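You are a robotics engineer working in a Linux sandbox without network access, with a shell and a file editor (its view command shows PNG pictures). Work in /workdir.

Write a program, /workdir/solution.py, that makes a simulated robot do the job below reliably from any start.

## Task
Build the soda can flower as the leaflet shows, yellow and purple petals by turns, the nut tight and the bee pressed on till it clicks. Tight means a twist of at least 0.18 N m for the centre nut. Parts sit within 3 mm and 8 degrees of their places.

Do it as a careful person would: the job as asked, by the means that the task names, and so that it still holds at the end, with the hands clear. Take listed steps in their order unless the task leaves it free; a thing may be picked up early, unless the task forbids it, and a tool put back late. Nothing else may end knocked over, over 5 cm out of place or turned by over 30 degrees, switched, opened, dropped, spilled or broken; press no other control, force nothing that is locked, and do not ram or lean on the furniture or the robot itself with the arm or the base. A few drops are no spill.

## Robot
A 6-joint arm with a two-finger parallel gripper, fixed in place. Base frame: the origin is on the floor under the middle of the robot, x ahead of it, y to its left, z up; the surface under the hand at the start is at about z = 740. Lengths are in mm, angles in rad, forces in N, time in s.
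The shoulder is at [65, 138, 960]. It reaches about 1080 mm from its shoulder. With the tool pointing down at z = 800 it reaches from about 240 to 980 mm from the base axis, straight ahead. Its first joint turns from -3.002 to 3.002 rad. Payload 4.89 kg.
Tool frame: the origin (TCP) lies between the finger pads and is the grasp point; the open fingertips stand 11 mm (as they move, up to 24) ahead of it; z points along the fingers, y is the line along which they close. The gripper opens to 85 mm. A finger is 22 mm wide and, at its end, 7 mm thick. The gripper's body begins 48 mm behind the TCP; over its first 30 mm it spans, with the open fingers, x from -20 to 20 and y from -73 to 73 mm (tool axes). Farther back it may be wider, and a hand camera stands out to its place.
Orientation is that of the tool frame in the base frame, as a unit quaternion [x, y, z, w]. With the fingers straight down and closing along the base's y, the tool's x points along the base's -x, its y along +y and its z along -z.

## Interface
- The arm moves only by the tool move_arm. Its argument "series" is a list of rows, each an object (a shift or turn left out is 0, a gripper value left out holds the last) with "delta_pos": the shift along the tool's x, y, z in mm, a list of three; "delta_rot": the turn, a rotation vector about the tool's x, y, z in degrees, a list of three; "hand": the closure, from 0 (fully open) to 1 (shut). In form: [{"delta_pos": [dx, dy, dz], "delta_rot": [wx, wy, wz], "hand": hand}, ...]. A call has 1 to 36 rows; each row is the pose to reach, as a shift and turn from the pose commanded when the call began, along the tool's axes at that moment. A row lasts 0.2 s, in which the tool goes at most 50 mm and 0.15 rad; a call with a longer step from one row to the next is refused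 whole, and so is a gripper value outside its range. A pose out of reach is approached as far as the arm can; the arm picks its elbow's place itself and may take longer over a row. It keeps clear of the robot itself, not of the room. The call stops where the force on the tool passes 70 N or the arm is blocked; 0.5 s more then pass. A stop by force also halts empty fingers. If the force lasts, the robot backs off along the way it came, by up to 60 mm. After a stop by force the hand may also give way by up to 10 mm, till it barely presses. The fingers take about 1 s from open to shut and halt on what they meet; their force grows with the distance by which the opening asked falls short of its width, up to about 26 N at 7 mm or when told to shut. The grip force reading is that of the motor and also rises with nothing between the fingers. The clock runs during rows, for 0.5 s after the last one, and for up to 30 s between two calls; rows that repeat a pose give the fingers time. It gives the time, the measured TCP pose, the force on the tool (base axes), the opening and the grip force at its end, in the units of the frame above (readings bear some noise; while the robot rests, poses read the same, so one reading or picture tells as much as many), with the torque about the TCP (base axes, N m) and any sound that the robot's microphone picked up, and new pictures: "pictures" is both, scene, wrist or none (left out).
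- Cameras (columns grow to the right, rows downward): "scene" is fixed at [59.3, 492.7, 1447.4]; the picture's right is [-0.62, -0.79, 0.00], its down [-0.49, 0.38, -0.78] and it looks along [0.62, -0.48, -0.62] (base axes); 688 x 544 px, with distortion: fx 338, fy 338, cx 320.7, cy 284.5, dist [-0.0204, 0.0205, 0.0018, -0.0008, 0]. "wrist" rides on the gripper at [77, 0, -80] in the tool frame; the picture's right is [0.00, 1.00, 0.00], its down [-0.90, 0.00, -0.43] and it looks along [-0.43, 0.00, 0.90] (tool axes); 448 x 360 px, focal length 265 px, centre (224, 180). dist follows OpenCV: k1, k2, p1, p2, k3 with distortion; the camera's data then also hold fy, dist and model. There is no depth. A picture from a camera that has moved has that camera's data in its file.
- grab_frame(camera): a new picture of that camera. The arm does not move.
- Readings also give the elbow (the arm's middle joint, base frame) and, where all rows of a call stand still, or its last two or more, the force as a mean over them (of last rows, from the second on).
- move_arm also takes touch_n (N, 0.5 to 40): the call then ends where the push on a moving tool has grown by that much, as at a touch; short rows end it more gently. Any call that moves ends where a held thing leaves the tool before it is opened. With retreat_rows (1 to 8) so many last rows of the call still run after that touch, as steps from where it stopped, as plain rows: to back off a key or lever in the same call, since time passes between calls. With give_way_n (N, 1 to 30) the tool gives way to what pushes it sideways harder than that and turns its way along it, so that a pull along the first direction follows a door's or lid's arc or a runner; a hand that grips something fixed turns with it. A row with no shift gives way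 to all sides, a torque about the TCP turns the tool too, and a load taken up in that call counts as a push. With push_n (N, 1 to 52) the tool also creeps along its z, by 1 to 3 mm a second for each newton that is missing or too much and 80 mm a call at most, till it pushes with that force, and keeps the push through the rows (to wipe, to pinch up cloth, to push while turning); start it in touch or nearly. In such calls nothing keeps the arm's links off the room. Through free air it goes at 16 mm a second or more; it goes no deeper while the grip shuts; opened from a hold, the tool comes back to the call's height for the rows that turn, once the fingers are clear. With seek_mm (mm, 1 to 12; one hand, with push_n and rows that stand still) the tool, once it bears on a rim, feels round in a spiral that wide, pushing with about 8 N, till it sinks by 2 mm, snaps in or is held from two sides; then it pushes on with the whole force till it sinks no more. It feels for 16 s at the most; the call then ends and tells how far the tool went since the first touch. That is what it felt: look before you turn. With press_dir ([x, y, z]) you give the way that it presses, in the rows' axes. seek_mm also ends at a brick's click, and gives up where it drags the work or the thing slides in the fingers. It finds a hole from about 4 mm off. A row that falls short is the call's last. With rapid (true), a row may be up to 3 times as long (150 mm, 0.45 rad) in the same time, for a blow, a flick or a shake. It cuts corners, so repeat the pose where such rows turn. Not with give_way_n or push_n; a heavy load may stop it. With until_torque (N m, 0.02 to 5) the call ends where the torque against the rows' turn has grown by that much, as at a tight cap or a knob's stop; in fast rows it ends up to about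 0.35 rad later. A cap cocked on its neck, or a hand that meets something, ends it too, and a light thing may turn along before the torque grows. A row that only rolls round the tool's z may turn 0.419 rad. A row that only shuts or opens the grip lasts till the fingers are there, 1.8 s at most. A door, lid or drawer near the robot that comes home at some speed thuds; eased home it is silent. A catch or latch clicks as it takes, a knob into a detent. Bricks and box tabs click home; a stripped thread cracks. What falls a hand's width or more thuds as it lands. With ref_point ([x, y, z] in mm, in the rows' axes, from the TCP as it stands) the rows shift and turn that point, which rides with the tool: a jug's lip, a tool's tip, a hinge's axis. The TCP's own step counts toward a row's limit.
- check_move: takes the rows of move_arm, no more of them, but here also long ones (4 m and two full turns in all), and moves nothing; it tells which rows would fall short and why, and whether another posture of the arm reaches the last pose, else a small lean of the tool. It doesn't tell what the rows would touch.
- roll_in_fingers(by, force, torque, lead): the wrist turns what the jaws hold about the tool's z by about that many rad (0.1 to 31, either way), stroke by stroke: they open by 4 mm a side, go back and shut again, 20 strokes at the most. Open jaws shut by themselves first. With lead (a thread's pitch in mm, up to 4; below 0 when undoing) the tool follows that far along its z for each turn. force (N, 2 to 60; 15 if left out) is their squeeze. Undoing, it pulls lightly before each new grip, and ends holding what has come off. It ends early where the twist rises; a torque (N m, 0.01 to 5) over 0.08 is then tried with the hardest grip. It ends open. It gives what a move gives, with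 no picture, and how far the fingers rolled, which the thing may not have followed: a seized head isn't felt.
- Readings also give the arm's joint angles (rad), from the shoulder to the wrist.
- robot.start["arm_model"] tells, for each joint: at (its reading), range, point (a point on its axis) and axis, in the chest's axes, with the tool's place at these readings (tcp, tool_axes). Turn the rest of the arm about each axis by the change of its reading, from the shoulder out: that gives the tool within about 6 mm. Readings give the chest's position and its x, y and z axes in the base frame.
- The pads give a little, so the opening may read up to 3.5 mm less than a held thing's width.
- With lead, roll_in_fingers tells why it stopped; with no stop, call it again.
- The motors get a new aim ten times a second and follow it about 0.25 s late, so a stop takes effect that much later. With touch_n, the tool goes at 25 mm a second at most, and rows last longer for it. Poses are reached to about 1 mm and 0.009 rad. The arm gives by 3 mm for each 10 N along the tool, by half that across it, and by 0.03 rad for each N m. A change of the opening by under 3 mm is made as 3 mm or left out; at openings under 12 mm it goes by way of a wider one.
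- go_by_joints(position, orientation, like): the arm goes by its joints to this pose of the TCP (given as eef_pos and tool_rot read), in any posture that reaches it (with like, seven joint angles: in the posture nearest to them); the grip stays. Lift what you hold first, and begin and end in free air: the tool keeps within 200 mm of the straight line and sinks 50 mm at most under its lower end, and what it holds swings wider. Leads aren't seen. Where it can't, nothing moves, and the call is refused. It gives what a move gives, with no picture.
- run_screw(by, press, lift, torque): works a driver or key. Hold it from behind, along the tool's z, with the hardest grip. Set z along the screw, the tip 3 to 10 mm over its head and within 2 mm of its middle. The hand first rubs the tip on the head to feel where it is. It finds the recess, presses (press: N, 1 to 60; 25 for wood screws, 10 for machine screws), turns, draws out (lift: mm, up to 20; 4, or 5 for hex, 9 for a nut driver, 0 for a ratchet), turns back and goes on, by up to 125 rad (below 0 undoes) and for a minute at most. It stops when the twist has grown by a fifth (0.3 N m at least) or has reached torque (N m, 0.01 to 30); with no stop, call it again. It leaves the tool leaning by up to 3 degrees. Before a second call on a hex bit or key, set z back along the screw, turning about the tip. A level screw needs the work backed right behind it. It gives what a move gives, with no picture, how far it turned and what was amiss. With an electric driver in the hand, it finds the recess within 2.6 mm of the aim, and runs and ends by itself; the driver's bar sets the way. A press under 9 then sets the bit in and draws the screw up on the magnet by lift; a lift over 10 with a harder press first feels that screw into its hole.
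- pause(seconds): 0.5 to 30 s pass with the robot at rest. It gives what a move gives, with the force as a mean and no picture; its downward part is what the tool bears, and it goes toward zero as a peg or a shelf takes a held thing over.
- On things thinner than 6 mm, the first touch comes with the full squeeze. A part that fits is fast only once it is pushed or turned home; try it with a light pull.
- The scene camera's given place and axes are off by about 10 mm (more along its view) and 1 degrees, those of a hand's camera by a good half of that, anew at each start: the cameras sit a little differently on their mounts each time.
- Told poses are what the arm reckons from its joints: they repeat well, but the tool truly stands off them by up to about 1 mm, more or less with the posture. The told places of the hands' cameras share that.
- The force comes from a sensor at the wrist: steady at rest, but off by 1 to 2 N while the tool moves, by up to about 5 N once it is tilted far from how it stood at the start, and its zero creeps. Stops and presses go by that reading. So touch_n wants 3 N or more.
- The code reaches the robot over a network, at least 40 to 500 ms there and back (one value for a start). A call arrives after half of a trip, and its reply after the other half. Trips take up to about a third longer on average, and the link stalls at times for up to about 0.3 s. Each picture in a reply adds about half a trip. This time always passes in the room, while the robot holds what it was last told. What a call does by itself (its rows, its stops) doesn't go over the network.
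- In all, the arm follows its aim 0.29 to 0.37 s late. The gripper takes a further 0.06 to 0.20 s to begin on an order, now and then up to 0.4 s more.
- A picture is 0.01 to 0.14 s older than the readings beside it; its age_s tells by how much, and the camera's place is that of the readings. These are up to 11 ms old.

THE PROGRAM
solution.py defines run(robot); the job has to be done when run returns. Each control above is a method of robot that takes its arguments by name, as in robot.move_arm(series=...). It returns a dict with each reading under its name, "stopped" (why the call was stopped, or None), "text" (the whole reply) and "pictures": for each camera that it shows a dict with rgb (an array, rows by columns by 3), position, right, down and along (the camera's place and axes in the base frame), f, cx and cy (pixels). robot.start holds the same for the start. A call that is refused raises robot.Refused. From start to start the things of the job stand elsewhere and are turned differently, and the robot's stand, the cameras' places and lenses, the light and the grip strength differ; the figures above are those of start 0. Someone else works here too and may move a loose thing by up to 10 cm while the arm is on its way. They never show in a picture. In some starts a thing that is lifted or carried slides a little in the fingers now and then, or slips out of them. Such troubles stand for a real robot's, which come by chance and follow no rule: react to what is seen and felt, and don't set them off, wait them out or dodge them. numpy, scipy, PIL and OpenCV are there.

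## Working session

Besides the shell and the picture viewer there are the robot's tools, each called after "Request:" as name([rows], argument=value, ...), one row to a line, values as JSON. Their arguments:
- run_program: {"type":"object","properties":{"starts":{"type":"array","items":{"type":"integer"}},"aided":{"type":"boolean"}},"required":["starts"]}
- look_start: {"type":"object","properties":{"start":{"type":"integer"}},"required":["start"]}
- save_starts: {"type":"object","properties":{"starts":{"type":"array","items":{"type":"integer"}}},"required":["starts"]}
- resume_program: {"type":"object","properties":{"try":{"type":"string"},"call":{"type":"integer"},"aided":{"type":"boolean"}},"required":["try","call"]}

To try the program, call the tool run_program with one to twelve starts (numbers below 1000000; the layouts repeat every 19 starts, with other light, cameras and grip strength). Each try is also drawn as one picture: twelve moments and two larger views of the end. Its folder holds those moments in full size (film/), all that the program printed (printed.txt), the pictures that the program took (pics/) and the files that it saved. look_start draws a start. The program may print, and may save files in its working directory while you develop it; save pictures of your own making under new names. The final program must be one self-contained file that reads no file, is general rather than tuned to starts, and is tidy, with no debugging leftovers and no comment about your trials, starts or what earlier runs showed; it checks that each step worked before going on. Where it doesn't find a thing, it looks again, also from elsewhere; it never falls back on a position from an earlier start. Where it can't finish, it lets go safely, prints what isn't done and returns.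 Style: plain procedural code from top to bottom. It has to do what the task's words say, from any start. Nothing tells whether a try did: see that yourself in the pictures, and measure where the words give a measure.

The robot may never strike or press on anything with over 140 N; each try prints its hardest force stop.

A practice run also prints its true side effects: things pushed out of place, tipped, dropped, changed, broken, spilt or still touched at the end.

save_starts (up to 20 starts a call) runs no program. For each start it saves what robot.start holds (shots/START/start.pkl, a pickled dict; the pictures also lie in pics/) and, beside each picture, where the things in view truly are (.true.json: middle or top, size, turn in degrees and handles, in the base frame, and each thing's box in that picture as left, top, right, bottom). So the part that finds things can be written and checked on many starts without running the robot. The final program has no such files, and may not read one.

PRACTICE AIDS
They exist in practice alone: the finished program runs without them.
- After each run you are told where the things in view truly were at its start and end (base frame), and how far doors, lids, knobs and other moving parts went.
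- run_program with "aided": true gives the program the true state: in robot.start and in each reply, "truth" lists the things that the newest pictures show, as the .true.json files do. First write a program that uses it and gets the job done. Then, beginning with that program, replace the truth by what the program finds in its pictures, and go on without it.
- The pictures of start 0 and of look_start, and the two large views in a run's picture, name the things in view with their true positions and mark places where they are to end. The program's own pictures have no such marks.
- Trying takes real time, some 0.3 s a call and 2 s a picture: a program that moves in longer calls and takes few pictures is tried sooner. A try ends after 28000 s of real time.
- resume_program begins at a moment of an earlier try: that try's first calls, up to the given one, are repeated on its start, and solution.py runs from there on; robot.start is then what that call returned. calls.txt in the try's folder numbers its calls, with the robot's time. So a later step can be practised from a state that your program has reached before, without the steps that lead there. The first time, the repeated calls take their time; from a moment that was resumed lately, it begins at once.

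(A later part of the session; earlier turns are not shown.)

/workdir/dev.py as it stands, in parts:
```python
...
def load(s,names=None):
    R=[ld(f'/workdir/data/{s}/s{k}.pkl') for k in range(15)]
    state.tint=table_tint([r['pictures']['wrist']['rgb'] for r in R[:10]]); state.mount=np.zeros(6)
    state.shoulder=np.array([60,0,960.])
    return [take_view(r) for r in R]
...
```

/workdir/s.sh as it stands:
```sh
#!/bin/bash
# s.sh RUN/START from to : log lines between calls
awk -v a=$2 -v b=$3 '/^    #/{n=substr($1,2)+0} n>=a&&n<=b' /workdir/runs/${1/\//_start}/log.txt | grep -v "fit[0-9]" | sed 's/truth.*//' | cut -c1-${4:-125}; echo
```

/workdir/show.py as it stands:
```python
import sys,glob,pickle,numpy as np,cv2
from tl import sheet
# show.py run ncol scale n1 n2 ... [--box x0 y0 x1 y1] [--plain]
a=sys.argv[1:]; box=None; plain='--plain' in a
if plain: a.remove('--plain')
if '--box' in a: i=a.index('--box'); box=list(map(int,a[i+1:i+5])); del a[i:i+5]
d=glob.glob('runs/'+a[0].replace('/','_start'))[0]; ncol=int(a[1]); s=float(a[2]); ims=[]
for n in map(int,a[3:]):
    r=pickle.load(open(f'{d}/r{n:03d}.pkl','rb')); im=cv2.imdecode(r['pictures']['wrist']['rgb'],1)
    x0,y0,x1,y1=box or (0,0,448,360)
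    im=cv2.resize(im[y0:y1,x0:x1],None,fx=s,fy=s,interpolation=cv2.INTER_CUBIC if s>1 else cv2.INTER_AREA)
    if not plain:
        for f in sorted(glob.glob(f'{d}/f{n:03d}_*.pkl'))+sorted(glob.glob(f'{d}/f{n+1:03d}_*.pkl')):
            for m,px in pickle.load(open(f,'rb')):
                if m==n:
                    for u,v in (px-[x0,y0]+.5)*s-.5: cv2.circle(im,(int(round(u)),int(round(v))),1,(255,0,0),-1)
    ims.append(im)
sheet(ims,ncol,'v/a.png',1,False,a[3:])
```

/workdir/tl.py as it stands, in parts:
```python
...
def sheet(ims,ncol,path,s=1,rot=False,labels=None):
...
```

```bash
cd /workdir && ./s.sh 062/58 398 410; ./s.sh 062/58 532 548;  ./s.sh 062/68 628 642; ./s.sh 062/59 424 438;  ./s.sh 062/71 492 507; ./s.sh 062/71 582 596; ./s.sh 062/74 374 388
```

```text
    #398 788s move  (723.8 -7.0 985.3) (-48 -0 0) F (-0.1 -1.2 0.4) g 12.8  
    #399 789s move  (723.9 -7.1 943.6) (-48 -0 0) F (0.0 -0.7 1.1) g 12.8  
    #400 791s move  (723.7 -6.9 936.9) (-48 -0 0) F (0.5 -0.6 1.1) g 12.8 PIC 
  tab (0.68 -1.09 0.30) 0.81 (757.0 22.9 878.8)(43.1 -0.0 0.0)
    #401 793s move  (724.9 -7.5 938.5) (-48 -0 0) F (0.3 -0.3 0.9) g 12.8 PIC 
  tab (0.27 0.19 1.90) 0.88 (757.1 22.9 878.8)(43.0 -0.0 0.0)
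    #402 796s move  (724.8 -7.5 938.2) (-48 -0 0) F (0.1 -0.3 0.8) g 12.8 PIC 
  tab (0.30 0.35 1.60) 0.90 (756.9 22.9 878.8)(42.9 -0.0 0.0)
    #403 798s move  (724.3 -7.4 937.6) (-48 -0 0) F (0.0 -0.6 0.8) g 12.8 PIC 
  tab (0.52 -0.39 1.00) 0.81 (757.0 22.7 878.8)(43.0 -0.0 0.0)
    #404 800s move  (724.5 -7.2 937.9) (-48 -0 0) F (-0.5 0.0 0.8) g 12.8 PIC 
  tab (0.30 -0.26 1.30) 0.87 (757.0 22.8 878.8)(43.0 -0.0 0.0)
    #405 802s move  (724.7 -7.2 938.0) (-48 -0 0) F (0.1 -0.7 1.2) g 12.8 PIC 
  tab (0.16 -0.02 1.40) 0.89 (757.0 22.9 878.8)(42.9 -0.0 0.0)
    #406 803s move  (724.8 -7.1 936.0) (-48 -0 0) F (-0.1 -0.9 1.4) g 12.8  
    #407 804s move  (724.7 -7.3 934.1) (-48 -0 0) F (-0.1 -0.3 1.6) g 12.8  
    #408 806s move  (724.7 -6.9 932.8) (-48 -0 0) F (0.3 0.0 3.3) g 12.8  
    #409 808s move  (725.0 -7.2 951.7) (-48 -0 0) F (0.1 -0.7 -0.2) g 12.8  
PRINT Setback: the purple petal did not go into its slot
    #410 810s move  (725.0 -6.9 981.5) (-48 -0 0) F (0.2 -0.3 0.4) g 12.8  

    #532 1051s move  (757.5 23.3 985.6) (23 1 -0) F (-0.5 -0.7 -0.6) g 12.8  
  touched 977.30 predicted 978.61
    #533 1053s move  (775.6 -17.4 985.0) (23 1 -0) F (-0.2 -0.6 0.0) g 12.8  
    #534 1055s move  (775.8 -16.9 943.7) (23 1 -0) F (-0.3 -1.1 0.5) g 12.8  
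    #535 1057s move  (776.3 -16.9 938.3) (23 1 -0) F (0.0 -0.4 0.5) g 12.8 PIC 
  tab (0.68 -0.58 1.80) 0.73 (757.3 23.4 879.2)(41.8 -0.0 0.0)
    #536 1059s move  (776.5 -16.5 937.8) (23 1 -0) F (-0.2 -0.3 0.4) g 12.8 PIC 
  tab (0.33 -0.28 1.30) 0.74 (757.3 23.3 879.2)(41.8 -0.0 0.0)
    #537 1061s move  (776.5 -16.0 937.6) (23 1 -0) F (-0.4 0.0 0.3) g 12.8 PIC 
  tab (-0.14 -0.24 1.10) 0.82 (757.3 23.3 879.2)(42.1 -0.0 0.0)
    #538 1063s move  (776.6 -16.3 937.9) (23 1 -0) F (0.0 -0.4 0.0) g 12.8 PIC 
  tab (0.28 -0.21 1.40) 0.79 (757.3 23.4 879.2)(42.0 -0.0 0.0)
    #539 1065s move  (776.4 -16.3 937.3) (23 1 -0) F (-0.5 -0.7 0.7) g 12.8 PIC 
  tab (0.18 -0.33 0.80) 0.74 (757.3 23.4 879.2)(41.9 -0.0 0.0)
    #540 1067s move  (777.1 -16.6 938.0) (23 1 -0) F (0.0 -0.5 1.1) g 12.8 PIC 
  tab (0.60 0.16 1.50) 0.77 (757.3 23.3 879.2)(42.0 -0.0 -0.0)
    #541 1069s move  (777.1 -16.7 935.0) (23 1 -0) F (-0.7 -0.4 0.6) g 12.8  
    #542 1070s move  (777.1 -16.4 933.6) (23 1 0) F (-1.0 0.2 1.1) g 12.8  
    #543 1071s move  (776.8 -16.2 932.1) (23 1 0) F (-0.7 0.7 2.2) g 12.8  
    #544 1072s move  (776.9 -16.4 929.2) (23 1 -0) F (-0.4 -0.2 0.7) g 12.8   heard: thud
    #545 1073s move  (776.9 -16.2 927.0) (23 1 -0) F (-0.7 -0.7 0.7) g 12.8  
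    #546 1074s move  (776.8 -16.1 926.1) (23 1 -0) F (-0.2 -0.5 0.6) g 12.8  
 let_go
    #547 1076s move  (776.7 -16.2 926.2) (23 1 0) F (-0.1 -0.3 0.9) g 18.4  
    #548 1078s move  (776.9 -16.3 955.9) (23 0 0) F (-0.6 -0.4 -0.5) g 18.4 PIC 
 find_flower

    #628 1356s move  (495.6 -52.2 970.4) (4 -0 0) F (-0.6 -0.2 0.3) g 12.7 PIC 
  held after  (-0.0 -0.1 32.4)(89.2 -0.1 0.1) 0.69 0.71
  track True (476.4 -97.9 878.9)(58.1 0.0 0.0) 
    #629 1358s move  (472.7 -53.9 987.5) (5 0 -0) F (-0.1 -0.2 0.0) g 12.7  
    #630 1359s move  (472.9 -53.9 987.4) (5 0 -0) F (-0.1 -0.2 0.1) g 12.7 PIC 
  held after  (-0.0 -0.1 32.4)(89.2 -0.1 0.1) 0.56 0.71
  track True (476.4 -97.8 878.9)(58.0 0.0 0.0) 
    #631 1361s move  (476.5 -97.6 986.3) (5 0 -0) F (-0.2 0.6 0.4) g 12.7  
    #632 1362s move T (476.6 -97.0 977.2) (5 -0 -0) F (0.3 0.0 1.0) g 12.7  stopped in row 5: the force on the tool changed b
    #633 1364s move  (476.6 -97.1 977.2) (5 -0 -0) F (-0.2 0.2 3.2) g 12.7  
    #634 1365s move  (476.7 -97.1 977.2) (5 -0 -0) F (-0.2 0.3 3.4) g 12.7  
    #635 1366s move  (476.0 -97.9 985.8) (5 0 0) F (-0.1 0.0 0.0) g 12.7  
  touched 977.20 predicted 978.12
    #636 1368s move  (472.7 -53.6 985.0) (5 -0 0) F (-0.5 -0.6 0.8) g 12.7  
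    #637 1370s move  (472.9 -53.9 943.7) (5 -0 0) F (0.0 -0.2 0.6) g 12.7  
    #638 1372s move  (473.4 -53.5 937.3) (5 -0 0) F (0.0 0.0 0.5) g 12.7 PIC 
  tab (0.57 0.41 0.90) 0.92 (476.2 -98.1 878.9)(57.4 -0.0 -0.0)
    #639 1374s move  (473.0 -53.9 938.1) (5 -0 0) F (-0.1 0.0 0.4) g 12.7 PIC 
  tab (0.39 0.81 1.70) 0.90 (476.1 -98.3 878.9)(57.4 -0.0 -0.0)
    #640 1376s move  (473.5 -53.7 937.7) (5 -0 0) F (-0.1 0.1 0.5) g 12.7 PIC 
  tab (0.31 0.23 1.30) 0.92 (476.0 -98.0 878.9)(57.3 -0.0 -0.0)
    #641 1378s move  (473.7 -53.5 938.0) (5 -0 0) F (-0.4 -0.1 0.8) g 12.7 PIC 
  tab (0.55 0.09 1.60) 0.92 (476.0 -98.1 878.9)(57.2 -0.0 -0.0)
    #642 1379s move  (474.0 -53.5 935.9) (5 -0 0) F (-0.5 -0.3 0.8) g 12.7  

    #424 844s move  (752.9 -217.6 945.0) (-26 -0 -0) F (-0.2 0.0 0.0) g 12.7  
    #425 846s move  (752.7 -218.1 938.5) (-26 -0 -0) F (0.2 -0.6 0.5) g 12.7 PIC 
  tab (0.43 0.54 1.00) 0.91 (770.9 -177.5 879.4)(28.9 -0.0 -0.0)
    #426 848s move  (752.4 -217.9 938.5) (-26 -0 -0) F (-0.8 -0.9 0.0) g 12.7 PIC 
  tab (0.40 0.20 1.00) 0.89 (770.9 -177.5 879.4)(29.0 -0.0 -0.0)
    #427 850s move  (752.2 -218.1 939.3) (-26 -0 -0) F (0.8 -0.9 0.4) g 12.7 PIC 
  tab (0.66 0.08 1.80) 0.93 (770.9 -177.5 879.4)(28.9 0.0 -0.0)
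    #428 852s move  (751.8 -217.3 938.8) (-26 -0 -0) F (0.1 -0.9 -0.3) g 12.7 PIC 
  tab (0.04 -0.17 1.30) 0.88 (770.5 -177.4 879.4)(28.8 -0.0 -0.0)
    #429 854s move  (752.0 -217.5 939.3) (-26 -0 -0) F (0.4 -0.5 0.3) g 12.7 PIC 
  tab (0.11 -0.01 1.80) 0.93 (770.5 -177.4 879.4)(28.9 -0.0 -0.0)
    #430 856s move  (751.9 -217.8 939.3) (-26 -0 -0) F (0.5 -0.3 -0.3) g 12.7 PIC 
  tab (0.43 0.01 1.80) 0.93 (770.6 -177.5 879.4)(28.9 -0.0 -0.0)
    #431 858s move  (752.2 -217.9 936.2) (-26 -0 -0) F (0.3 -0.8 0.0) g 12.7  
    #432 859s move  (752.2 -218.0 934.1) (-26 -0 -0) F (0.1 -0.7 0.0) g 12.7  
    #433 860s move  (752.2 -217.7 932.3) (-26 -0 -0) F (0.1 -0.1 0.5) g 12.7  
    #434 861s move  (752.1 -217.8 930.6) (-26 -0 -0) F (0.3 -0.2 0.2) g 12.7  
    #435 862s move  (752.3 -217.8 928.7) (-26 -0 -0) F (0.2 -0.1 0.6) g 12.7  
    #436 863s move  (752.2 -217.8 926.5) (-26 -0 -0) F (0.4 -0.4 0.4) g 12.7  
 let_go
    #437 865s move  (752.2 -217.8 926.5) (-26 -0 -0) F (0.3 -0.5 0.4) g 18.5  
    #438 867s move  (752.0 -217.6 956.1) (-26 -0 -0) F (0.0 -0.3 -0.3) g 18.5 PIC 
 find_flower

    #492 981s move  (645.4 -33.4 986.2) (90 0 0) F (0.6 0.5 1.1) g 12.7  
  touched 978.40 predicted 978.56
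    #493 982s move  (689.5 -32.9 985.9) (90 -0 0) F (-0.1 0.3 1.2) g 12.7  
    #494 984s move  (689.2 -33.3 944.1) (90 0 0) F (-0.4 -0.1 1.9) g 12.7  
    #495 986s move  (689.2 -33.4 938.6) (90 0 0) F (-0.4 0.1 1.7) g 12.7 PIC 
  tab (0.58 0.21 1.00) 0.87 (644.6 -32.9 878.5)(36.2 -0.0 0.0)
    #496 988s move  (689.0 -33.3 938.9) (90 0 0) F (-0.5 0.1 1.4) g 12.7 PIC 
  tab (0.42 0.46 1.30) 0.87 (644.6 -32.9 878.5)(36.1 -0.0 0.0)
    #497 990s move  (688.7 -33.8 939.0) (90 0 0) F (-0.5 -0.2 1.8) g 12.7 PIC 
  tab (0.17 -0.11 1.40) 0.92 (644.5 -32.9 878.5)(36.2 -0.0 0.0)
    #498 991s move  (688.8 -33.9 936.9) (90 0 0) F (-0.3 0.1 1.8) g 12.7  
    #499 992s move  (689.0 -33.9 934.2) (90 0 0) F (0.0 -0.1 1.3) g 12.7  
    #500 994s move  (688.8 -33.9 932.1) (90 0 0) F (-0.2 0.4 1.6) g 12.7  
    #501 995s move  (689.0 -34.0 930.5) (90 0 0) F (-0.1 0.0 1.4) g 12.7  
    #502 996s move  (688.9 -34.0 928.6) (90 0 0) F (0.1 -0.1 1.4) g 12.7   heard: thud
    #503 997s move  (688.9 -34.0 926.4) (90 0 0) F (-0.5 -0.3 1.9) g 12.7  
 let_go
    #504 999s move  (688.9 -34.0 926.5) (90 0 0) F (-0.2 0.2 1.7) g 18.4   heard: thud
    #505 1001s move  (688.9 -33.8 956.7) (90 0 0) F (-0.2 0.5 1.2) g 18.4 PIC 
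 find_flower
    #506 1006s move  (638.4 -20.6 984.6) (-60 -6 -0) F (0.3 0.0 1.4) g 84.8 PIC 
    #507 1010s move  (634.3 -42.5 984.6) (40 -6 0) F (-0.1 0.6 0.9) g 84.8 PIC 
  track True (644.9 -32.7 878.9)(35.4 0.0 0.0) 
  slots y.y...ypyp
STEP 4 yellow #507
PRINT Setback: no yellow is in sight
 look_afresh

    #582 1192s move  (599.8 -32.4 985.4) (89 -0 -0) F (0.0 0.8 1.4) g 12.7  
    #583 1193s move  (600.1 -32.9 944.1) (89 -0 -0) F (-0.1 0.6 1.1) g 12.7  
    #584 1195s move  (600.1 -32.7 937.8) (89 -0 -0) F (0.5 0.7 1.4) g 12.7 PIC 
  tab (0.54 -0.50 0.90) 0.74 (644.7 -32.4 878.9)(36.0 -0.0 0.0)
    #585 1197s move  (600.7 -33.7 937.9) (89 -0 -0) F (-0.4 0.5 1.5) g 12.7 PIC 
  tab (-0.02 0.23 1.00) 0.76 (644.7 -32.6 878.9)(36.1 -0.0 0.0)
    #586 1199s move  (600.7 -33.2 938.5) (89 -0 -0) F (-0.1 0.4 1.4) g 12.7 PIC 
  tab (-0.11 0.10 1.60) 0.78 (644.6 -32.3 878.9)(36.0 -0.0 0.0)
    #587 1201s move  (600.1 -33.2 937.9) (89 -0 -0) F (0.1 0.7 1.8) g 12.7 PIC 
  tab (0.46 0.13 1.00) 0.75 (644.6 -32.3 878.9)(36.0 -0.0 0.0)
    #588 1202s move  (600.1 -33.4 935.9) (89 -0 -0) F (-0.5 0.6 1.6) g 12.7  
    #589 1204s move  (600.5 -33.4 934.3) (89 -0 -0) F (0.6 0.4 1.9) g 12.7  
    #590 1205s move  (600.9 -33.2 932.8) (89 -0 -0) F (1.4 0.6 3.0) g 12.7  
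    #591 1206s move  (600.1 -34.0 929.5) (89 -0 -0) F (0.6 0.4 1.8) g 12.7  
    #592 1207s move  (600.3 -33.9 927.7) (89 -0 -0) F (0.4 0.3 1.2) g 12.7  
    #593 1208s move  (600.0 -33.3 926.0) (89 -0 -0) F (0.6 0.4 1.2) g 12.7   heard: thud
 let_go
    #594 1209s move  (600.0 -33.3 926.1) (89 -0 -0) F (0.3 0.2 1.4) g 18.4  
    #595 1211s move  (599.8 -33.5 955.6) (89 -0 -0) F (0.3 0.3 1.0) g 18.4 PIC 
 find_flower
    #596 1216s move  (638.3 -20.1 984.4) (-60 -6 -0) F (-0.1 0.3 1.2) g 85.3 PIC 

    #374 753s move  (773.5 -159.7 938.3) (14 -0 0) F (0.1 -0.3 -1.2) g 12.7 PIC 
  tab (0.18 -0.44 1.10) 0.91 (761.3 -117.2 879.0)(33.6 -0.0 0.0)
    #375 756s move  (774.2 -160.2 938.4) (14 -0 0) F (0.5 0.3 -1.3) g 12.7 PIC 
  tab (0.71 0.19 1.20) 0.91 (761.2 -117.4 878.9)(33.5 -0.0 0.0)
    #376 758s move  (773.8 -159.6 938.0) (14 -0 0) F (0.4 0.0 -1.0) g 12.7 PIC 
  tab (0.12 -0.06 0.80) 0.93 (761.2 -117.3 879.0)(33.5 -0.0 0.0)
    #377 760s move  (773.5 -160.0 938.1) (14 -0 0) F (0.0 -0.1 -0.5) g 12.7 PIC 
  tab (0.51 -0.54 0.90) 0.87 (761.2 -117.2 879.0)(33.6 -0.0 0.0)
    #378 762s move  (773.9 -159.7 938.5) (14 -0 0) F (0.2 0.8 -0.7) g 12.7 PIC 
  tab (0.23 -0.00 1.30) 0.91 (761.2 -117.3 879.0)(33.5 -0.0 0.0)
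    #379 763s move  (774.0 -159.7 936.6) (14 -0 0) F (0.5 0.2 -0.3) g 12.7  
    #380 764s move  (773.8 -159.7 934.4) (14 -0 0) F (0.6 -0.3 -0.5) g 12.7  
    #381 765s move  (774.0 -159.7 932.5) (14 -0 0) F (0.7 0.3 -0.6) g 12.7  
    #382 767s move  (774.0 -159.5 930.4) (14 -0 0) F (0.3 0.3 -0.6) g 12.7  
    #383 768s move  (774.1 -159.8 927.6) (14 -0 0) F (0.5 -0.3 -0.7) g 12.7  
    #384 769s move  (774.0 -159.7 926.7) (14 -0 0) F (0.5 -0.4 -0.7) g 12.7  
 let_go
    #385 770s move  (774.0 -159.7 926.6) (14 -0 0) F (0.3 -0.4 -0.6) g 18.9  
    #386 772s move  (773.4 -160.4 956.0) (14 -0 0) F (-0.2 0.2 -1.1) g 18.9 PIC  heard: thud
 find_flower
    #387 775s move  (754.2 -105.1 984.8) (-60 -6 0) F (0.6 0.3 -1.3) g 85.2 PIC 
    #388 780s move  (750.2 -126.6 985.0) (40 -6 -0) F (0.3 0.5 -0.9) g 85.2 PIC 
  track True (761.1 -118.2 879.1)(29.3 0.0 0.0) 
  slots ..y.y..p..
STEP 0 yellow #388
PRINT Setback: no yellow is in sight
 look_afresh
```

```bash
cd /workdir && for s in 57 59 64 68 74; do echo == $s; grep -n "slots\|PRINT\|STEP dome\|STEP nut\|STEP bee\|heard" runs/062_start$s/log.txt | cut -c1-110 | awk 'NR>1' | uniq -f1 | tail -32 | head -22; done; ls runs/062_start57 | grep -v "pkl" 
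```

```text
== 57
963:  slots y.ypy.y.yp
1026:  slots y.ypy.ypyp
1093:  slots y.ypypypyp
1191:PRINT Setback: the purple petal did not go into its slot
1227:  slots y.ypypypyp
1295:  slots ypypypypyp
1296:STEP dome dome #753
1335:  slots ypypypypyp
1336:STEP nut nut #774
1436:  slots ypypypypyp
1438:STEP bee bee #837
1449:    #841 1812s move T (490.2 37.6 773.2) (-6 -0 -0) F (0.4 -0.7 0.2) g 65.9   heard: thud, thud, thud, th
1469:    #855 1836s move  (642.0 -8.4 958.5) (-29 -1 -0) F (-1.9 0.4 11.8) g 47.7   heard: snap
1477:  slots ......ypy.
1480:PRINT Setback: no yellow is in sight
1503:  slots ......ypy.
1615:    #940 2153s move  (345.8 243.8 831.9) (80 -6 0) F (0.5 -0.2 -0.2) g 85.1 PIC  heard: thud
1703:PRINT Setback: the petal on its side slipped out of the fingers
1726:  slots .......py.
1913:PRINT Setback: a part is not where it was left
1936:  slots .......py.
2035:PRINT Setback: the hand met something over the petal on its side
== 59
419:  slots ....y.....
482:  slots y...y.....
542:PRINT Setback: the yellow petal did not go into its slot
578:  slots y...y.....
651:  slots y...y...y.
713:  slots y.y.y...y.
780:  slots y...y.y.y.
782:PRINT Setback: no yellow is in sight
805:  slots y...y.y.y.
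881:PRINT Setback: no yellow is in sight
904:  slots y...y.y.y.
990:PRINT Setback: no yellow is in sight
1013:  slots y...y.y.y.
1081:PRINT Setback: no yellow is in sight
1082:PRINT Stopped because no yellow is in sight
1083:PRINT Not done: yellow, purple, purple, purple, purple, purple, dome, nut, bee
== 64
423:  slots y.........
496:  slots y...y.....
561:  slots y...y...y.
620:  slots y...y.y.y.
683:  slots y.y.y.y.y.
754:  slots y.y.y.y.yp
824:  slots y.ypy.y.yp
881:  slots y.ypy.ypyp
950:  slots y.ypypypyp
1022:  slots ypypypypyp
1023:STEP dome dome #583
1061:  slots ypypypypyp
1062:STEP nut nut #603
1101:  slots .pypypypyp
1114:PRINT Setback: no yellow is in sight
1137:  slots .pypypypyp
1187:PRINT Setback: no yellow is in sight
1210:  slots .pypypypyp
1267:PRINT Setback: no yellow is in sight
1290:  slots .pypypypyp
1338:PRINT Setback: no yellow is in sight
1339:PRINT Stopped because no yellow is in sight
== 68
434:  slots ..........
476:PRINT Setback: the petal's tab did not meet the stem where it should
481:    #252 588s move  (439.6 -296.0 966.1) (-78 7 -6) F (0.3 -0.3 0.1) g 0.0  stopped in row 10: the held th
482:PRINT Setback: the yellow slipped out of the fingers
505:  slots ..........
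716:  slots ......y...
773:  slots ..y...y...
832:  slots ..y...y.y.
895:  slots y.y...y.y.
956:  slots y.y.y.y.y.
1022:  slots y.y.y.y.yp
1085:  slots y.ypy.y.yp
1142:  slots y.ypy.ypyp
1205:PRINT Setback: the purple petal did not go into its slot
1241:  slots ..y.y..py.
1287:PRINT Setback: the fingers met something at the yellow
1310:  slots ..y.y...y.
1350:PRINT Setback: the fingers met something at the yellow
1373:  slots ..y.y..py.
1422:PRINT Setback: the fingers met something at the yellow
1445:  slots ..y.y...y.
1500:PRINT Setback: the fingers met something at the yellow
== 74
378:  slots ..y.......
441:  slots ..y...y...
506:  slots y.y...y...
565:  slots y.y...y.y.
624:  slots y.y.y.y.y.
684:    #386 772s move  (773.4 -160.4 956.0) (14 -0 0) F (-0.2 0.2 -1.1) g 18.9 PIC  heard: thud
689:  slots ..y.y..p..
691:PRINT Setback: no yellow is in sight
714:  slots ..y.y..p..
808:PRINT Setback: a part is not where it was left
831:  slots ..y.y..p..
946:PRINT Setback: a part is not where it was left
970:  slots ..y.y..p..
1032:PRINT Setback: the arm found no way through
1055:  slots ..y.y..p..
1113:PRINT Setback: a part is not where it was left
1137:  slots ..y.y..p..
1171:PRINT Setback: the petal on its side cannot be reached where it lies
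1194:  slots ..y.y..p..
1269:PRINT Setback: a part is not where it was left
1270:PRINT Stopped because a part is not where it was left
1271:PRINT Not done: yellow, yellow, yellow, purple, purple, purple, purple, dome, nut, bee
calls.txt
film
film.png
log.txt
pics
printed.txt
solution.py
```

```bash
cd /workdir && ./s.sh 062/57 775 860 170 | grep -v "held\|track"; ./s.sh 062/64 612 632 170 | grep -v "held"
```

```text
    #775 1644s move  (339.1 259.3 830.7) (24 -0 0) F (0.3 0.0 0.2) g 44.0 PIC 
  recheck 0.88 
    #776 1645s move  (337.3 259.7 829.6) (24 0 0) F (0.4 -0.7 0.3) g 44.0  
    #777 1647s move  (337.6 259.0 792.1) (24 0 0) F (0.3 -0.3 0.1) g 44.0 PIC 
  recheck 0.84 
    #778 1649s move T (336.9 258.7 769.5) (24 0 0) F (0.6 0.0 0.2) g 44.0  
    #779 1650s move  (337.0 258.7 769.6) (24 -0 0) F (0.4 0.1 0.3) g 27.8  
    #780 1652s move  (337.2 258.4 785.3) (24 0 0) F (0.2 0.1 -0.2) g 27.8  
    #781 1654s move  (336.9 258.8 815.8) (24 0 0) F (0.6 -0.4 0.0) g 27.8  
 thread
    #782 1658s move  (679.5 -22.8 986.2) (-18 -0 0) F (-0.1 -0.1 0.2) g 27.8  
    #783 1660s move  (679.4 -22.7 986.3) (-18 -0 0) F (0.1 -0.2 0.5) g 27.8 PIC 
  stem (-0.5 0.1 194.0)
    #784 1661s move  (641.4 -9.8 978.3) (-18 -1 0) F (0.5 -0.3 0.1) g 27.8  
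    #785 1662s move  (642.0 -8.9 972.6) (-18 -1 0) F (0.4 -0.5 0.3) g 27.8  
    #786 1664s move  (641.5 -8.9 967.0) (-18 -1 0) F (0.2 -0.3 0.2) g 27.8  
    #787 1666s move  (642.8 -9.2 966.5) (-18 -1 0) F (0.2 -0.3 0.2) g 27.8  
    #788 1668s move  (642.8 -8.6 966.6) (-18 -1 0) F (1.0 -0.5 -0.3) g 27.8  
    #789 1670s move  (642.4 -8.6 966.7) (-18 -1 0) F (1.0 -0.4 0.3) g 27.8  
    #790 1672s move T (642.6 -8.6 963.5) (-18 -1 0) F (-0.2 -0.4 0.2) g 27.8  stopped in row 3: the force on the tool changed by as much as was asked; the commanded pose 
    #791 1673s move  (642.6 -8.8 978.1) (-18 -1 -0) F (0.5 0.2 0.2) g 27.8  
    #792 1675s move  (680.9 -21.1 986.5) (-18 -1 -0) F (0.2 -0.2 0.0) g 27.8  
    #793 1676s move  (680.8 -21.0 986.5) (-18 -1 -0) F (0.2 -0.1 -0.2) g 27.8 PIC 
  stem (-0.5 0.1 194.0)
    #794 1677s move  (641.2 -8.5 977.7) (-18 -1 -0) F (0.8 -0.4 0.4) g 27.8  
    #795 1678s move  (641.4 -8.6 972.8) (-18 -1 -0) F (-0.1 0.0 0.1) g 27.8  
    #796 1680s move  (641.0 -8.3 966.5) (-18 -1 -0) F (-0.3 -0.4 0.6) g 27.8  
    #797 1682s move  (641.5 -8.2 966.5) (-18 -1 -0) F (0.9 -0.1 0.2) g 27.8  
    #798 1684s move T (642.1 -8.2 963.6) (-18 -1 -0) F (0.3 -0.4 0.7) g 27.8  stopped in row 3: the force on the tool changed by as much as was asked; the commanded pose 
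    #799 1686s move  (640.9 -8.3 977.9) (-18 -1 0) F (0.7 -0.4 -0.1) g 27.8  
    #800 1687s move  (680.4 -21.7 986.4) (-18 -1 0) F (0.6 0.0 -0.4) g 27.8  
    #801 1688s move  (680.5 -21.7 986.4) (-18 -1 0) F (0.6 0.1 -0.2) g 27.8 PIC 
  stem (-0.6 0.2 194.0)
    #802 1690s move  (643.7 -9.2 978.1) (-18 -1 0) F (1.0 -0.4 -0.1) g 27.8  
    #803 1691s move  (643.5 -9.2 972.2) (-18 -1 0) F (0.5 0.1 0.9) g 27.8  
    #804 1693s move  (643.6 -9.4 966.9) (-18 -1 0) F (0.2 0.2 0.3) g 27.8  
    #805 1695s move  (643.3 -8.2 966.6) (-18 -1 0) F (0.5 0.0 0.6) g 27.8  
    #806 1697s move  (643.6 -9.0 966.6) (-18 -1 0) F (0.4 0.2 0.4) g 27.8  
    #807 1698s move T (643.6 -9.1 963.4) (-18 -1 0) F (0.6 -0.4 0.4) g 27.8  stopped in row 3: the force on the tool changed by as much as was asked; the commanded pose n
    #808 1700s move  (643.9 -9.0 977.9) (-18 -0 0) F (0.5 0.0 -0.4) g 27.8  
    #809 1701s move  (680.9 -21.5 986.2) (-18 -0 0) F (-0.1 0.1 -0.1) g 27.8  
    #810 1702s move  (680.7 -21.4 986.1) (-18 -0 0) F (-0.1 -0.1 -0.2) g 27.8 PIC 
  stem (-0.1 0.1 194.0)
    #811 1704s move  (643.2 -7.9 977.4) (-18 -1 -0) F (0.8 -0.2 0.0) g 27.8  
    #812 1705s move  (643.6 -7.7 972.8) (-18 -1 -0) F (0.1 0.1 0.3) g 27.8  
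    #813 1707s move  (642.9 -7.6 966.9) (-18 -1 -0) F (0.7 -0.1 0.4) g 27.8  
    #814 1709s move T (642.8 -7.7 963.0) (-18 -1 -0) F (0.5 -0.1 0.4) g 27.8  stopped in row 3: the force on the tool changed by as much as was asked; the commanded pose 
    #815 1711s move  (643.0 -7.6 978.3) (-18 -1 -0) F (0.8 -0.1 -0.5) g 27.8  
    #816 1712s move  (681.3 -21.1 986.1) (-18 -1 0) F (0.1 -0.3 0.0) g 27.8  
    #817 1713s move  (681.1 -21.0 986.0) (-18 -1 0) F (0.0 -0.6 -0.1) g 27.8 PIC 
  stem (-0.2 0.1 194.0)
    #818 1714s move  (642.9 -9.8 978.2) (-18 -1 -0) F (0.8 -0.1 0.1) g 27.8  
    #819 1716s move  (643.2 -10.0 972.5) (-18 -1 -0) F (0.0 -0.1 0.5) g 27.8  
    #820 1718s move  (642.4 -9.9 967.1) (-18 -1 -0) F (0.5 -0.4 0.5) g 27.8  
    #821 1720s move  (643.0 -9.6 966.0) (-18 -1 -0) F (0.4 0.2 0.2) g 27.8  
    #822 1722s move  (642.7 -9.5 966.4) (-18 -1 -0) F (0.3 0.1 0.4) g 27.8  
    #823 1723s move T (643.1 -9.6 962.8) (-18 -1 -0) F (0.3 -0.2 0.8) g 27.8  stopped in row 3: the force on the tool changed by as much as was asked; the commanded pose 
    #824 1725s move  (642.0 -9.7 978.4) (-18 -0 0) F (0.5 -0.4 -0.2) g 27.8  
    #825 1726s move  (680.8 -21.2 986.4) (-18 -1 0) F (-0.2 -0.1 0.5) g 27.8  
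    #826 1728s move  (680.6 -21.1 986.3) (-18 -1 0) F (0.1 0.4 0.4) g 27.8 PIC 
  stem (-0.6 0.2 194.0)
    #827 1729s move  (639.4 -7.8 978.2) (-18 -1 0) F (0.0 -0.3 -0.4) g 27.8  
    #828 1730s move  (639.6 -7.6 972.9) (-18 -1 0) F (0.4 -0.1 0.5) g 27.8  
    #829 1732s move  (639.8 -7.7 966.7) (-18 -1 0) F (0.4 0.0 0.1) g 27.8  
    #830 1734s move  (640.0 -8.0 967.2) (-18 -1 0) F (0.2 0.0 0.4) g 27.8  
    #831 1736s move T (640.3 -8.0 957.4) (-18 -1 0) F (0.1 -0.1 0.4) g 27.8  
    #832 1737s move T (640.0 -7.7 951.4) (-18 -1 0) F (0.5 -0.4 0.0) g 27.8  stopped in row 4: the force on the tool changed by as much as was asked; the commanded pose n
    #833 1760s roll  (642.2 -8.8 948.5) (12 -1 0) F (1.1 -0.4 0.0) g 7.8  the grip shut on nothing
    #834 1794s roll  (642.4 -8.8 948.6) (0 -1 -0) F (0.5 -0.5 -0.3) g 14.4  the twist at the wrist rose to the torque asked for
    #835 1796s move  (641.7 -8.5 993.7) (0 -1 -0) F (0.1 -0.6 -0.4) g 14.4 PIC 
  seated nut True
 find_flower
    #836 1798s move  (631.9 0.3 984.3) (-40 -6 0) F (0.1 -0.7 0.6) g 85.1 PIC 
    #837 1802s move  (631.9 -18.5 984.6) (40 -6 -0) F (0.8 0.0 0.5) g 85.1 PIC 
  slots ypypypypyp
  crooked
STEP bee bee #837
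 pick bee (491.2 37.8 739.9)(-6.0 0.0 0.0)
    #838 1807s move  (491.0 37.9 833.4) (-6 0 0) F (0.4 -0.1 0.3) g 65.9 PIC 
  recheck 0.78 
    #839 1808s move  (491.0 37.9 833.5) (-7 0 0) F (0.6 0.0 -0.1) g 65.9  
    #840 1810s move  (490.2 37.7 794.9) (-7 -0 -0) F (0.7 -0.6 0.1) g 65.9 PIC 
  recheck 0.79 
    #841 1812s move T (490.2 37.6 773.2) (-6 -0 -0) F (0.4 -0.7 0.2) g 65.9   heard: thud, thud, thud, thud
    #842 1814s move  (490.2 37.5 773.5) (-6 -0 -0) F (0.1 -0.3 0.5) g 47.7  
    #843 1816s move  (490.2 37.7 789.4) (-6 -0 -0) F (0.4 -0.3 -0.4) g 47.7  
    #844 1817s move  (490.1 37.3 819.2) (-6 -0 -0) F (0.8 -0.1 -0.6) g 47.7  
 thread
    #845 1821s move  (678.1 -28.8 988.8) (-29 -0 -0) F (0.4 -0.1 -0.1) g 47.7  
    #846 1822s move  (678.0 -28.6 989.0) (-29 -0 -0) F (0.1 -0.2 -0.1) g 47.7 PIC 
  stem (-0.1 -0.1 194.0)
    #847 1824s move  (642.5 -8.1 981.3) (-29 -0 -0) F (0.7 0.1 0.2) g 47.7  
    #848 1825s move  (642.1 -7.7 976.2) (-29 -0 0) F (0.6 -0.6 0.5) g 47.7  
    #849 1827s move  (642.4 -7.7 970.6) (-29 -0 0) F (0.0 -0.4 0.4) g 47.7  
    #850 1829s move  (641.6 -8.2 969.6) (-29 -0 0) F (0.6 -0.5 0.2) g 47.7  
    #851 1830s move T (641.3 -8.1 961.8) (-29 -0 0) F (0.4 -0.4 0.2) g 47.7  
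    #852 1832s move T (641.6 -8.4 959.6) (-29 -0 -0) F (0.4 -0.9 0.7) g 47.7  stopped in row 1: the force on the tool changed by as much as was asked; the commanded pose 
    #853 1833s move  (641.8 -8.4 959.5) (-29 -0 -0) F (0.6 -0.6 4.9) g 47.7  
    #854 1834s move  (642.1 -8.1 959.2) (-29 -0 0) F (0.2 -0.7 8.8) g 47.7  
    #855 1836s move  (642.0 -8.4 958.5) (-29 -1 -0) F (-1.9 0.4 11.8) g 47.7   heard: snap
 let_go
    #856 1837s move  (642.0 -8.4 958.5) (-29 -0 -0) F (0.6 -0.5 0.0) g 65.9  
    #857 1840s move  (641.8 -8.3 998.7) (-29 -0 -0) F (0.3 -0.2 -0.2) g 65.9 PIC 
 find_flower
    #858 1842s move  (631.7 1.1 983.7) (-40 -6 0) F (0.5 -0.4 0.8) g 84.7 PIC 
    #859 1845s move  (631.8 -17.2 984.6) (40 -6 0) F (0.7 -0.4 0.2) g 84.7 PIC 
  slots ......ypy.
  crooked
STEP 0 yellow #859
PRINT Setback: no yellow is in sight
 look_afresh
    #860 1847s move  (629.1 -19.1 1014.0) (40 -6 -0) F (0.8 -0.3 -0.3) g 84.7  

    #612 1253s move  (700.4 -148.8 986.4) (-23 0 0) F (-0.6 0.4 0.6) g 27.2 PIC 
  track True (663.1 -134.9 878.8)(22.7 0.0 0.0) 
  stem (-0.7 0.1 194.0)
    #613 1255s move  (662.5 -134.3 978.9) (-23 0 0) F (-0.1 0.1 -0.3) g 27.2  
    #614 1256s move  (662.6 -134.1 973.3) (-23 0 0) F (0.2 0.3 0.5) g 27.2  
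    #615 1258s move  (662.7 -134.6 967.5) (-23 0 0) F (0.0 0.0 0.3) g 27.2  
    #616 1260s move  (662.1 -134.8 966.4) (-23 0 0) F (-0.1 0.9 0.0) g 27.2  
    #617 1262s move  (662.3 -134.8 966.9) (-23 0 0) F (-0.7 0.8 0.3) g 27.2  
    #618 1264s move T (662.5 -134.6 958.6) (-23 0 0) F (-0.4 0.1 0.6) g 26.0  
    #619 1266s move T (662.4 -135.3 945.1) (-23 0 0) F (-0.4 -0.5 0.5) g 26.0  stopped in row 5: the force on the tool changed by as much as was asked; the commanded pose
    #620 1332s roll  (662.5 -135.4 941.5) (-173 1 0) F (-0.6 0.5 0.4) g 39.1  
    #621 1397s roll  (662.9 -135.1 940.1) (-172 0 0) F (-0.2 0.5 0.4) g 39.1  
    #622 1433s roll  (662.6 -135.2 940.5) (2 -1 0) F (-0.3 0.5 1.3) g 39.1  the twist at the wrist rose to the torque asked for
    #623 1435s move  (662.2 -135.4 985.2) (2 -1 0) F (-0.6 0.6 -0.1) g 39.1 PIC 
  seated nut True
 find_flower
    #624 1439s move  (656.2 -122.6 985.0) (-60 -6 -0) F (-0.5 -0.6 0.0) g 85.1 PIC 
    #625 1443s move  (651.8 -144.4 984.9) (40 -6 0) F (-0.1 1.0 0.6) g 85.1 PIC 
  track True (663.5 -135.0 879.4)(23.8 0.0 0.0) 
  slots .pypypypyp
  crooked (694.0 -167.2 896.6)(-44.9 6.8 -1.0)
 press_petal
    #626 1447s move  (695.3 -168.4 989.1) (-45 -0 0) F (-0.6 0.2 0.5) g 0.0  
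    #627 1451s move T (695.9 -168.5 934.6) (-45 -0 0) F (0.2 0.5 1.6) g 0.0  stopped in row 14: the force on the tool changed by as much as was asked; the commanded pose 
    #628 1453s move  (695.7 -168.6 989.3) (-45 -0 -0) F (0.1 0.3 0.0) g 0.0  
 find_flower
    #629 1455s move  (656.3 -122.6 985.0) (-60 -6 -0) F (0.3 0.0 0.8) g 84.7 PIC 
    #630 1459s move  (652.7 -143.4 984.6) (40 -6 0) F (0.0 0.9 0.4) g 84.7 PIC 
  track True (663.4 -135.1 879.4)(29.8 0.0 0.0) 
  slots .pypypypyp
  crooked
STEP 0 yellow #630
PRINT Setback: no yellow is in sight
 look_afresh
    #631 1462s move  (650.1 -145.1 1014.0) (40 -6 0) F (-0.1 0.4 0.2) g 84.7  
    #632 1463s move  (650.5 -145.8 1059.9) (40 -0 0) F (-0.3 0.1 0.3) g 84.7  
```

```bash
cd /workdir && ./s.sh 062/57 780 784 170; python3 show.py 062/57 3 1.15 783 826 835 837 858 859 --plain && cp v/a.png v/b.png; python3 - <<'E'
import glob,re,pickle,cv2,numpy as np
from tl import sheet
ims=[];lab=[]
for s,ns in ((59,(439,440)),(64,(624,625)),(74,(387,388))):
    for n in ns:
        r=pickle.load(open(f'runs/062_start{s}/r{n:03d}.pkl','rb')); im=cv2.imdecode(r['pictures']['wrist']['rgb'],1)
        ims.append(cv2.resize(im[50:310,90:360],None,fx=1.9,fy=1.9,interpolation=cv2.INTER_CUBIC)); lab.append(f'{s}/{n}')
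sheet(ims,3,'v/a.png',1,False,lab)
E
```

```text
    #780 1652s move  (337.2 258.4 785.3) (24 0 0) F (0.2 0.1 -0.2) g 27.8  
    #781 1654s move  (336.9 258.8 815.8) (24 0 0) F (0.6 -0.4 0.0) g 27.8  
 thread
    #782 1658s move  (679.5 -22.8 986.2) (-18 -0 0) F (-0.1 -0.1 0.2) g 27.8  
    #783 1660s move  (679.4 -22.7 986.3) (-18 -0 0) F (0.1 -0.2 0.5) g 27.8 PIC 
  held before (-0.2 0.0 29.8)(-24.2 -0.0 -0.1)
  held after  (0.6 0.0 30.1)(-24.2 0.6 -0.4) 0.65 0.61
  track True (642.8 -8.7 878.7)(39.7 0.0 0.0) 
  stem (-0.5 0.1 194.0)
    #784 1661s move  (641.4 -9.8 978.3) (-18 -1 0) F (0.5 -0.3 0.1) g 27.8  
```

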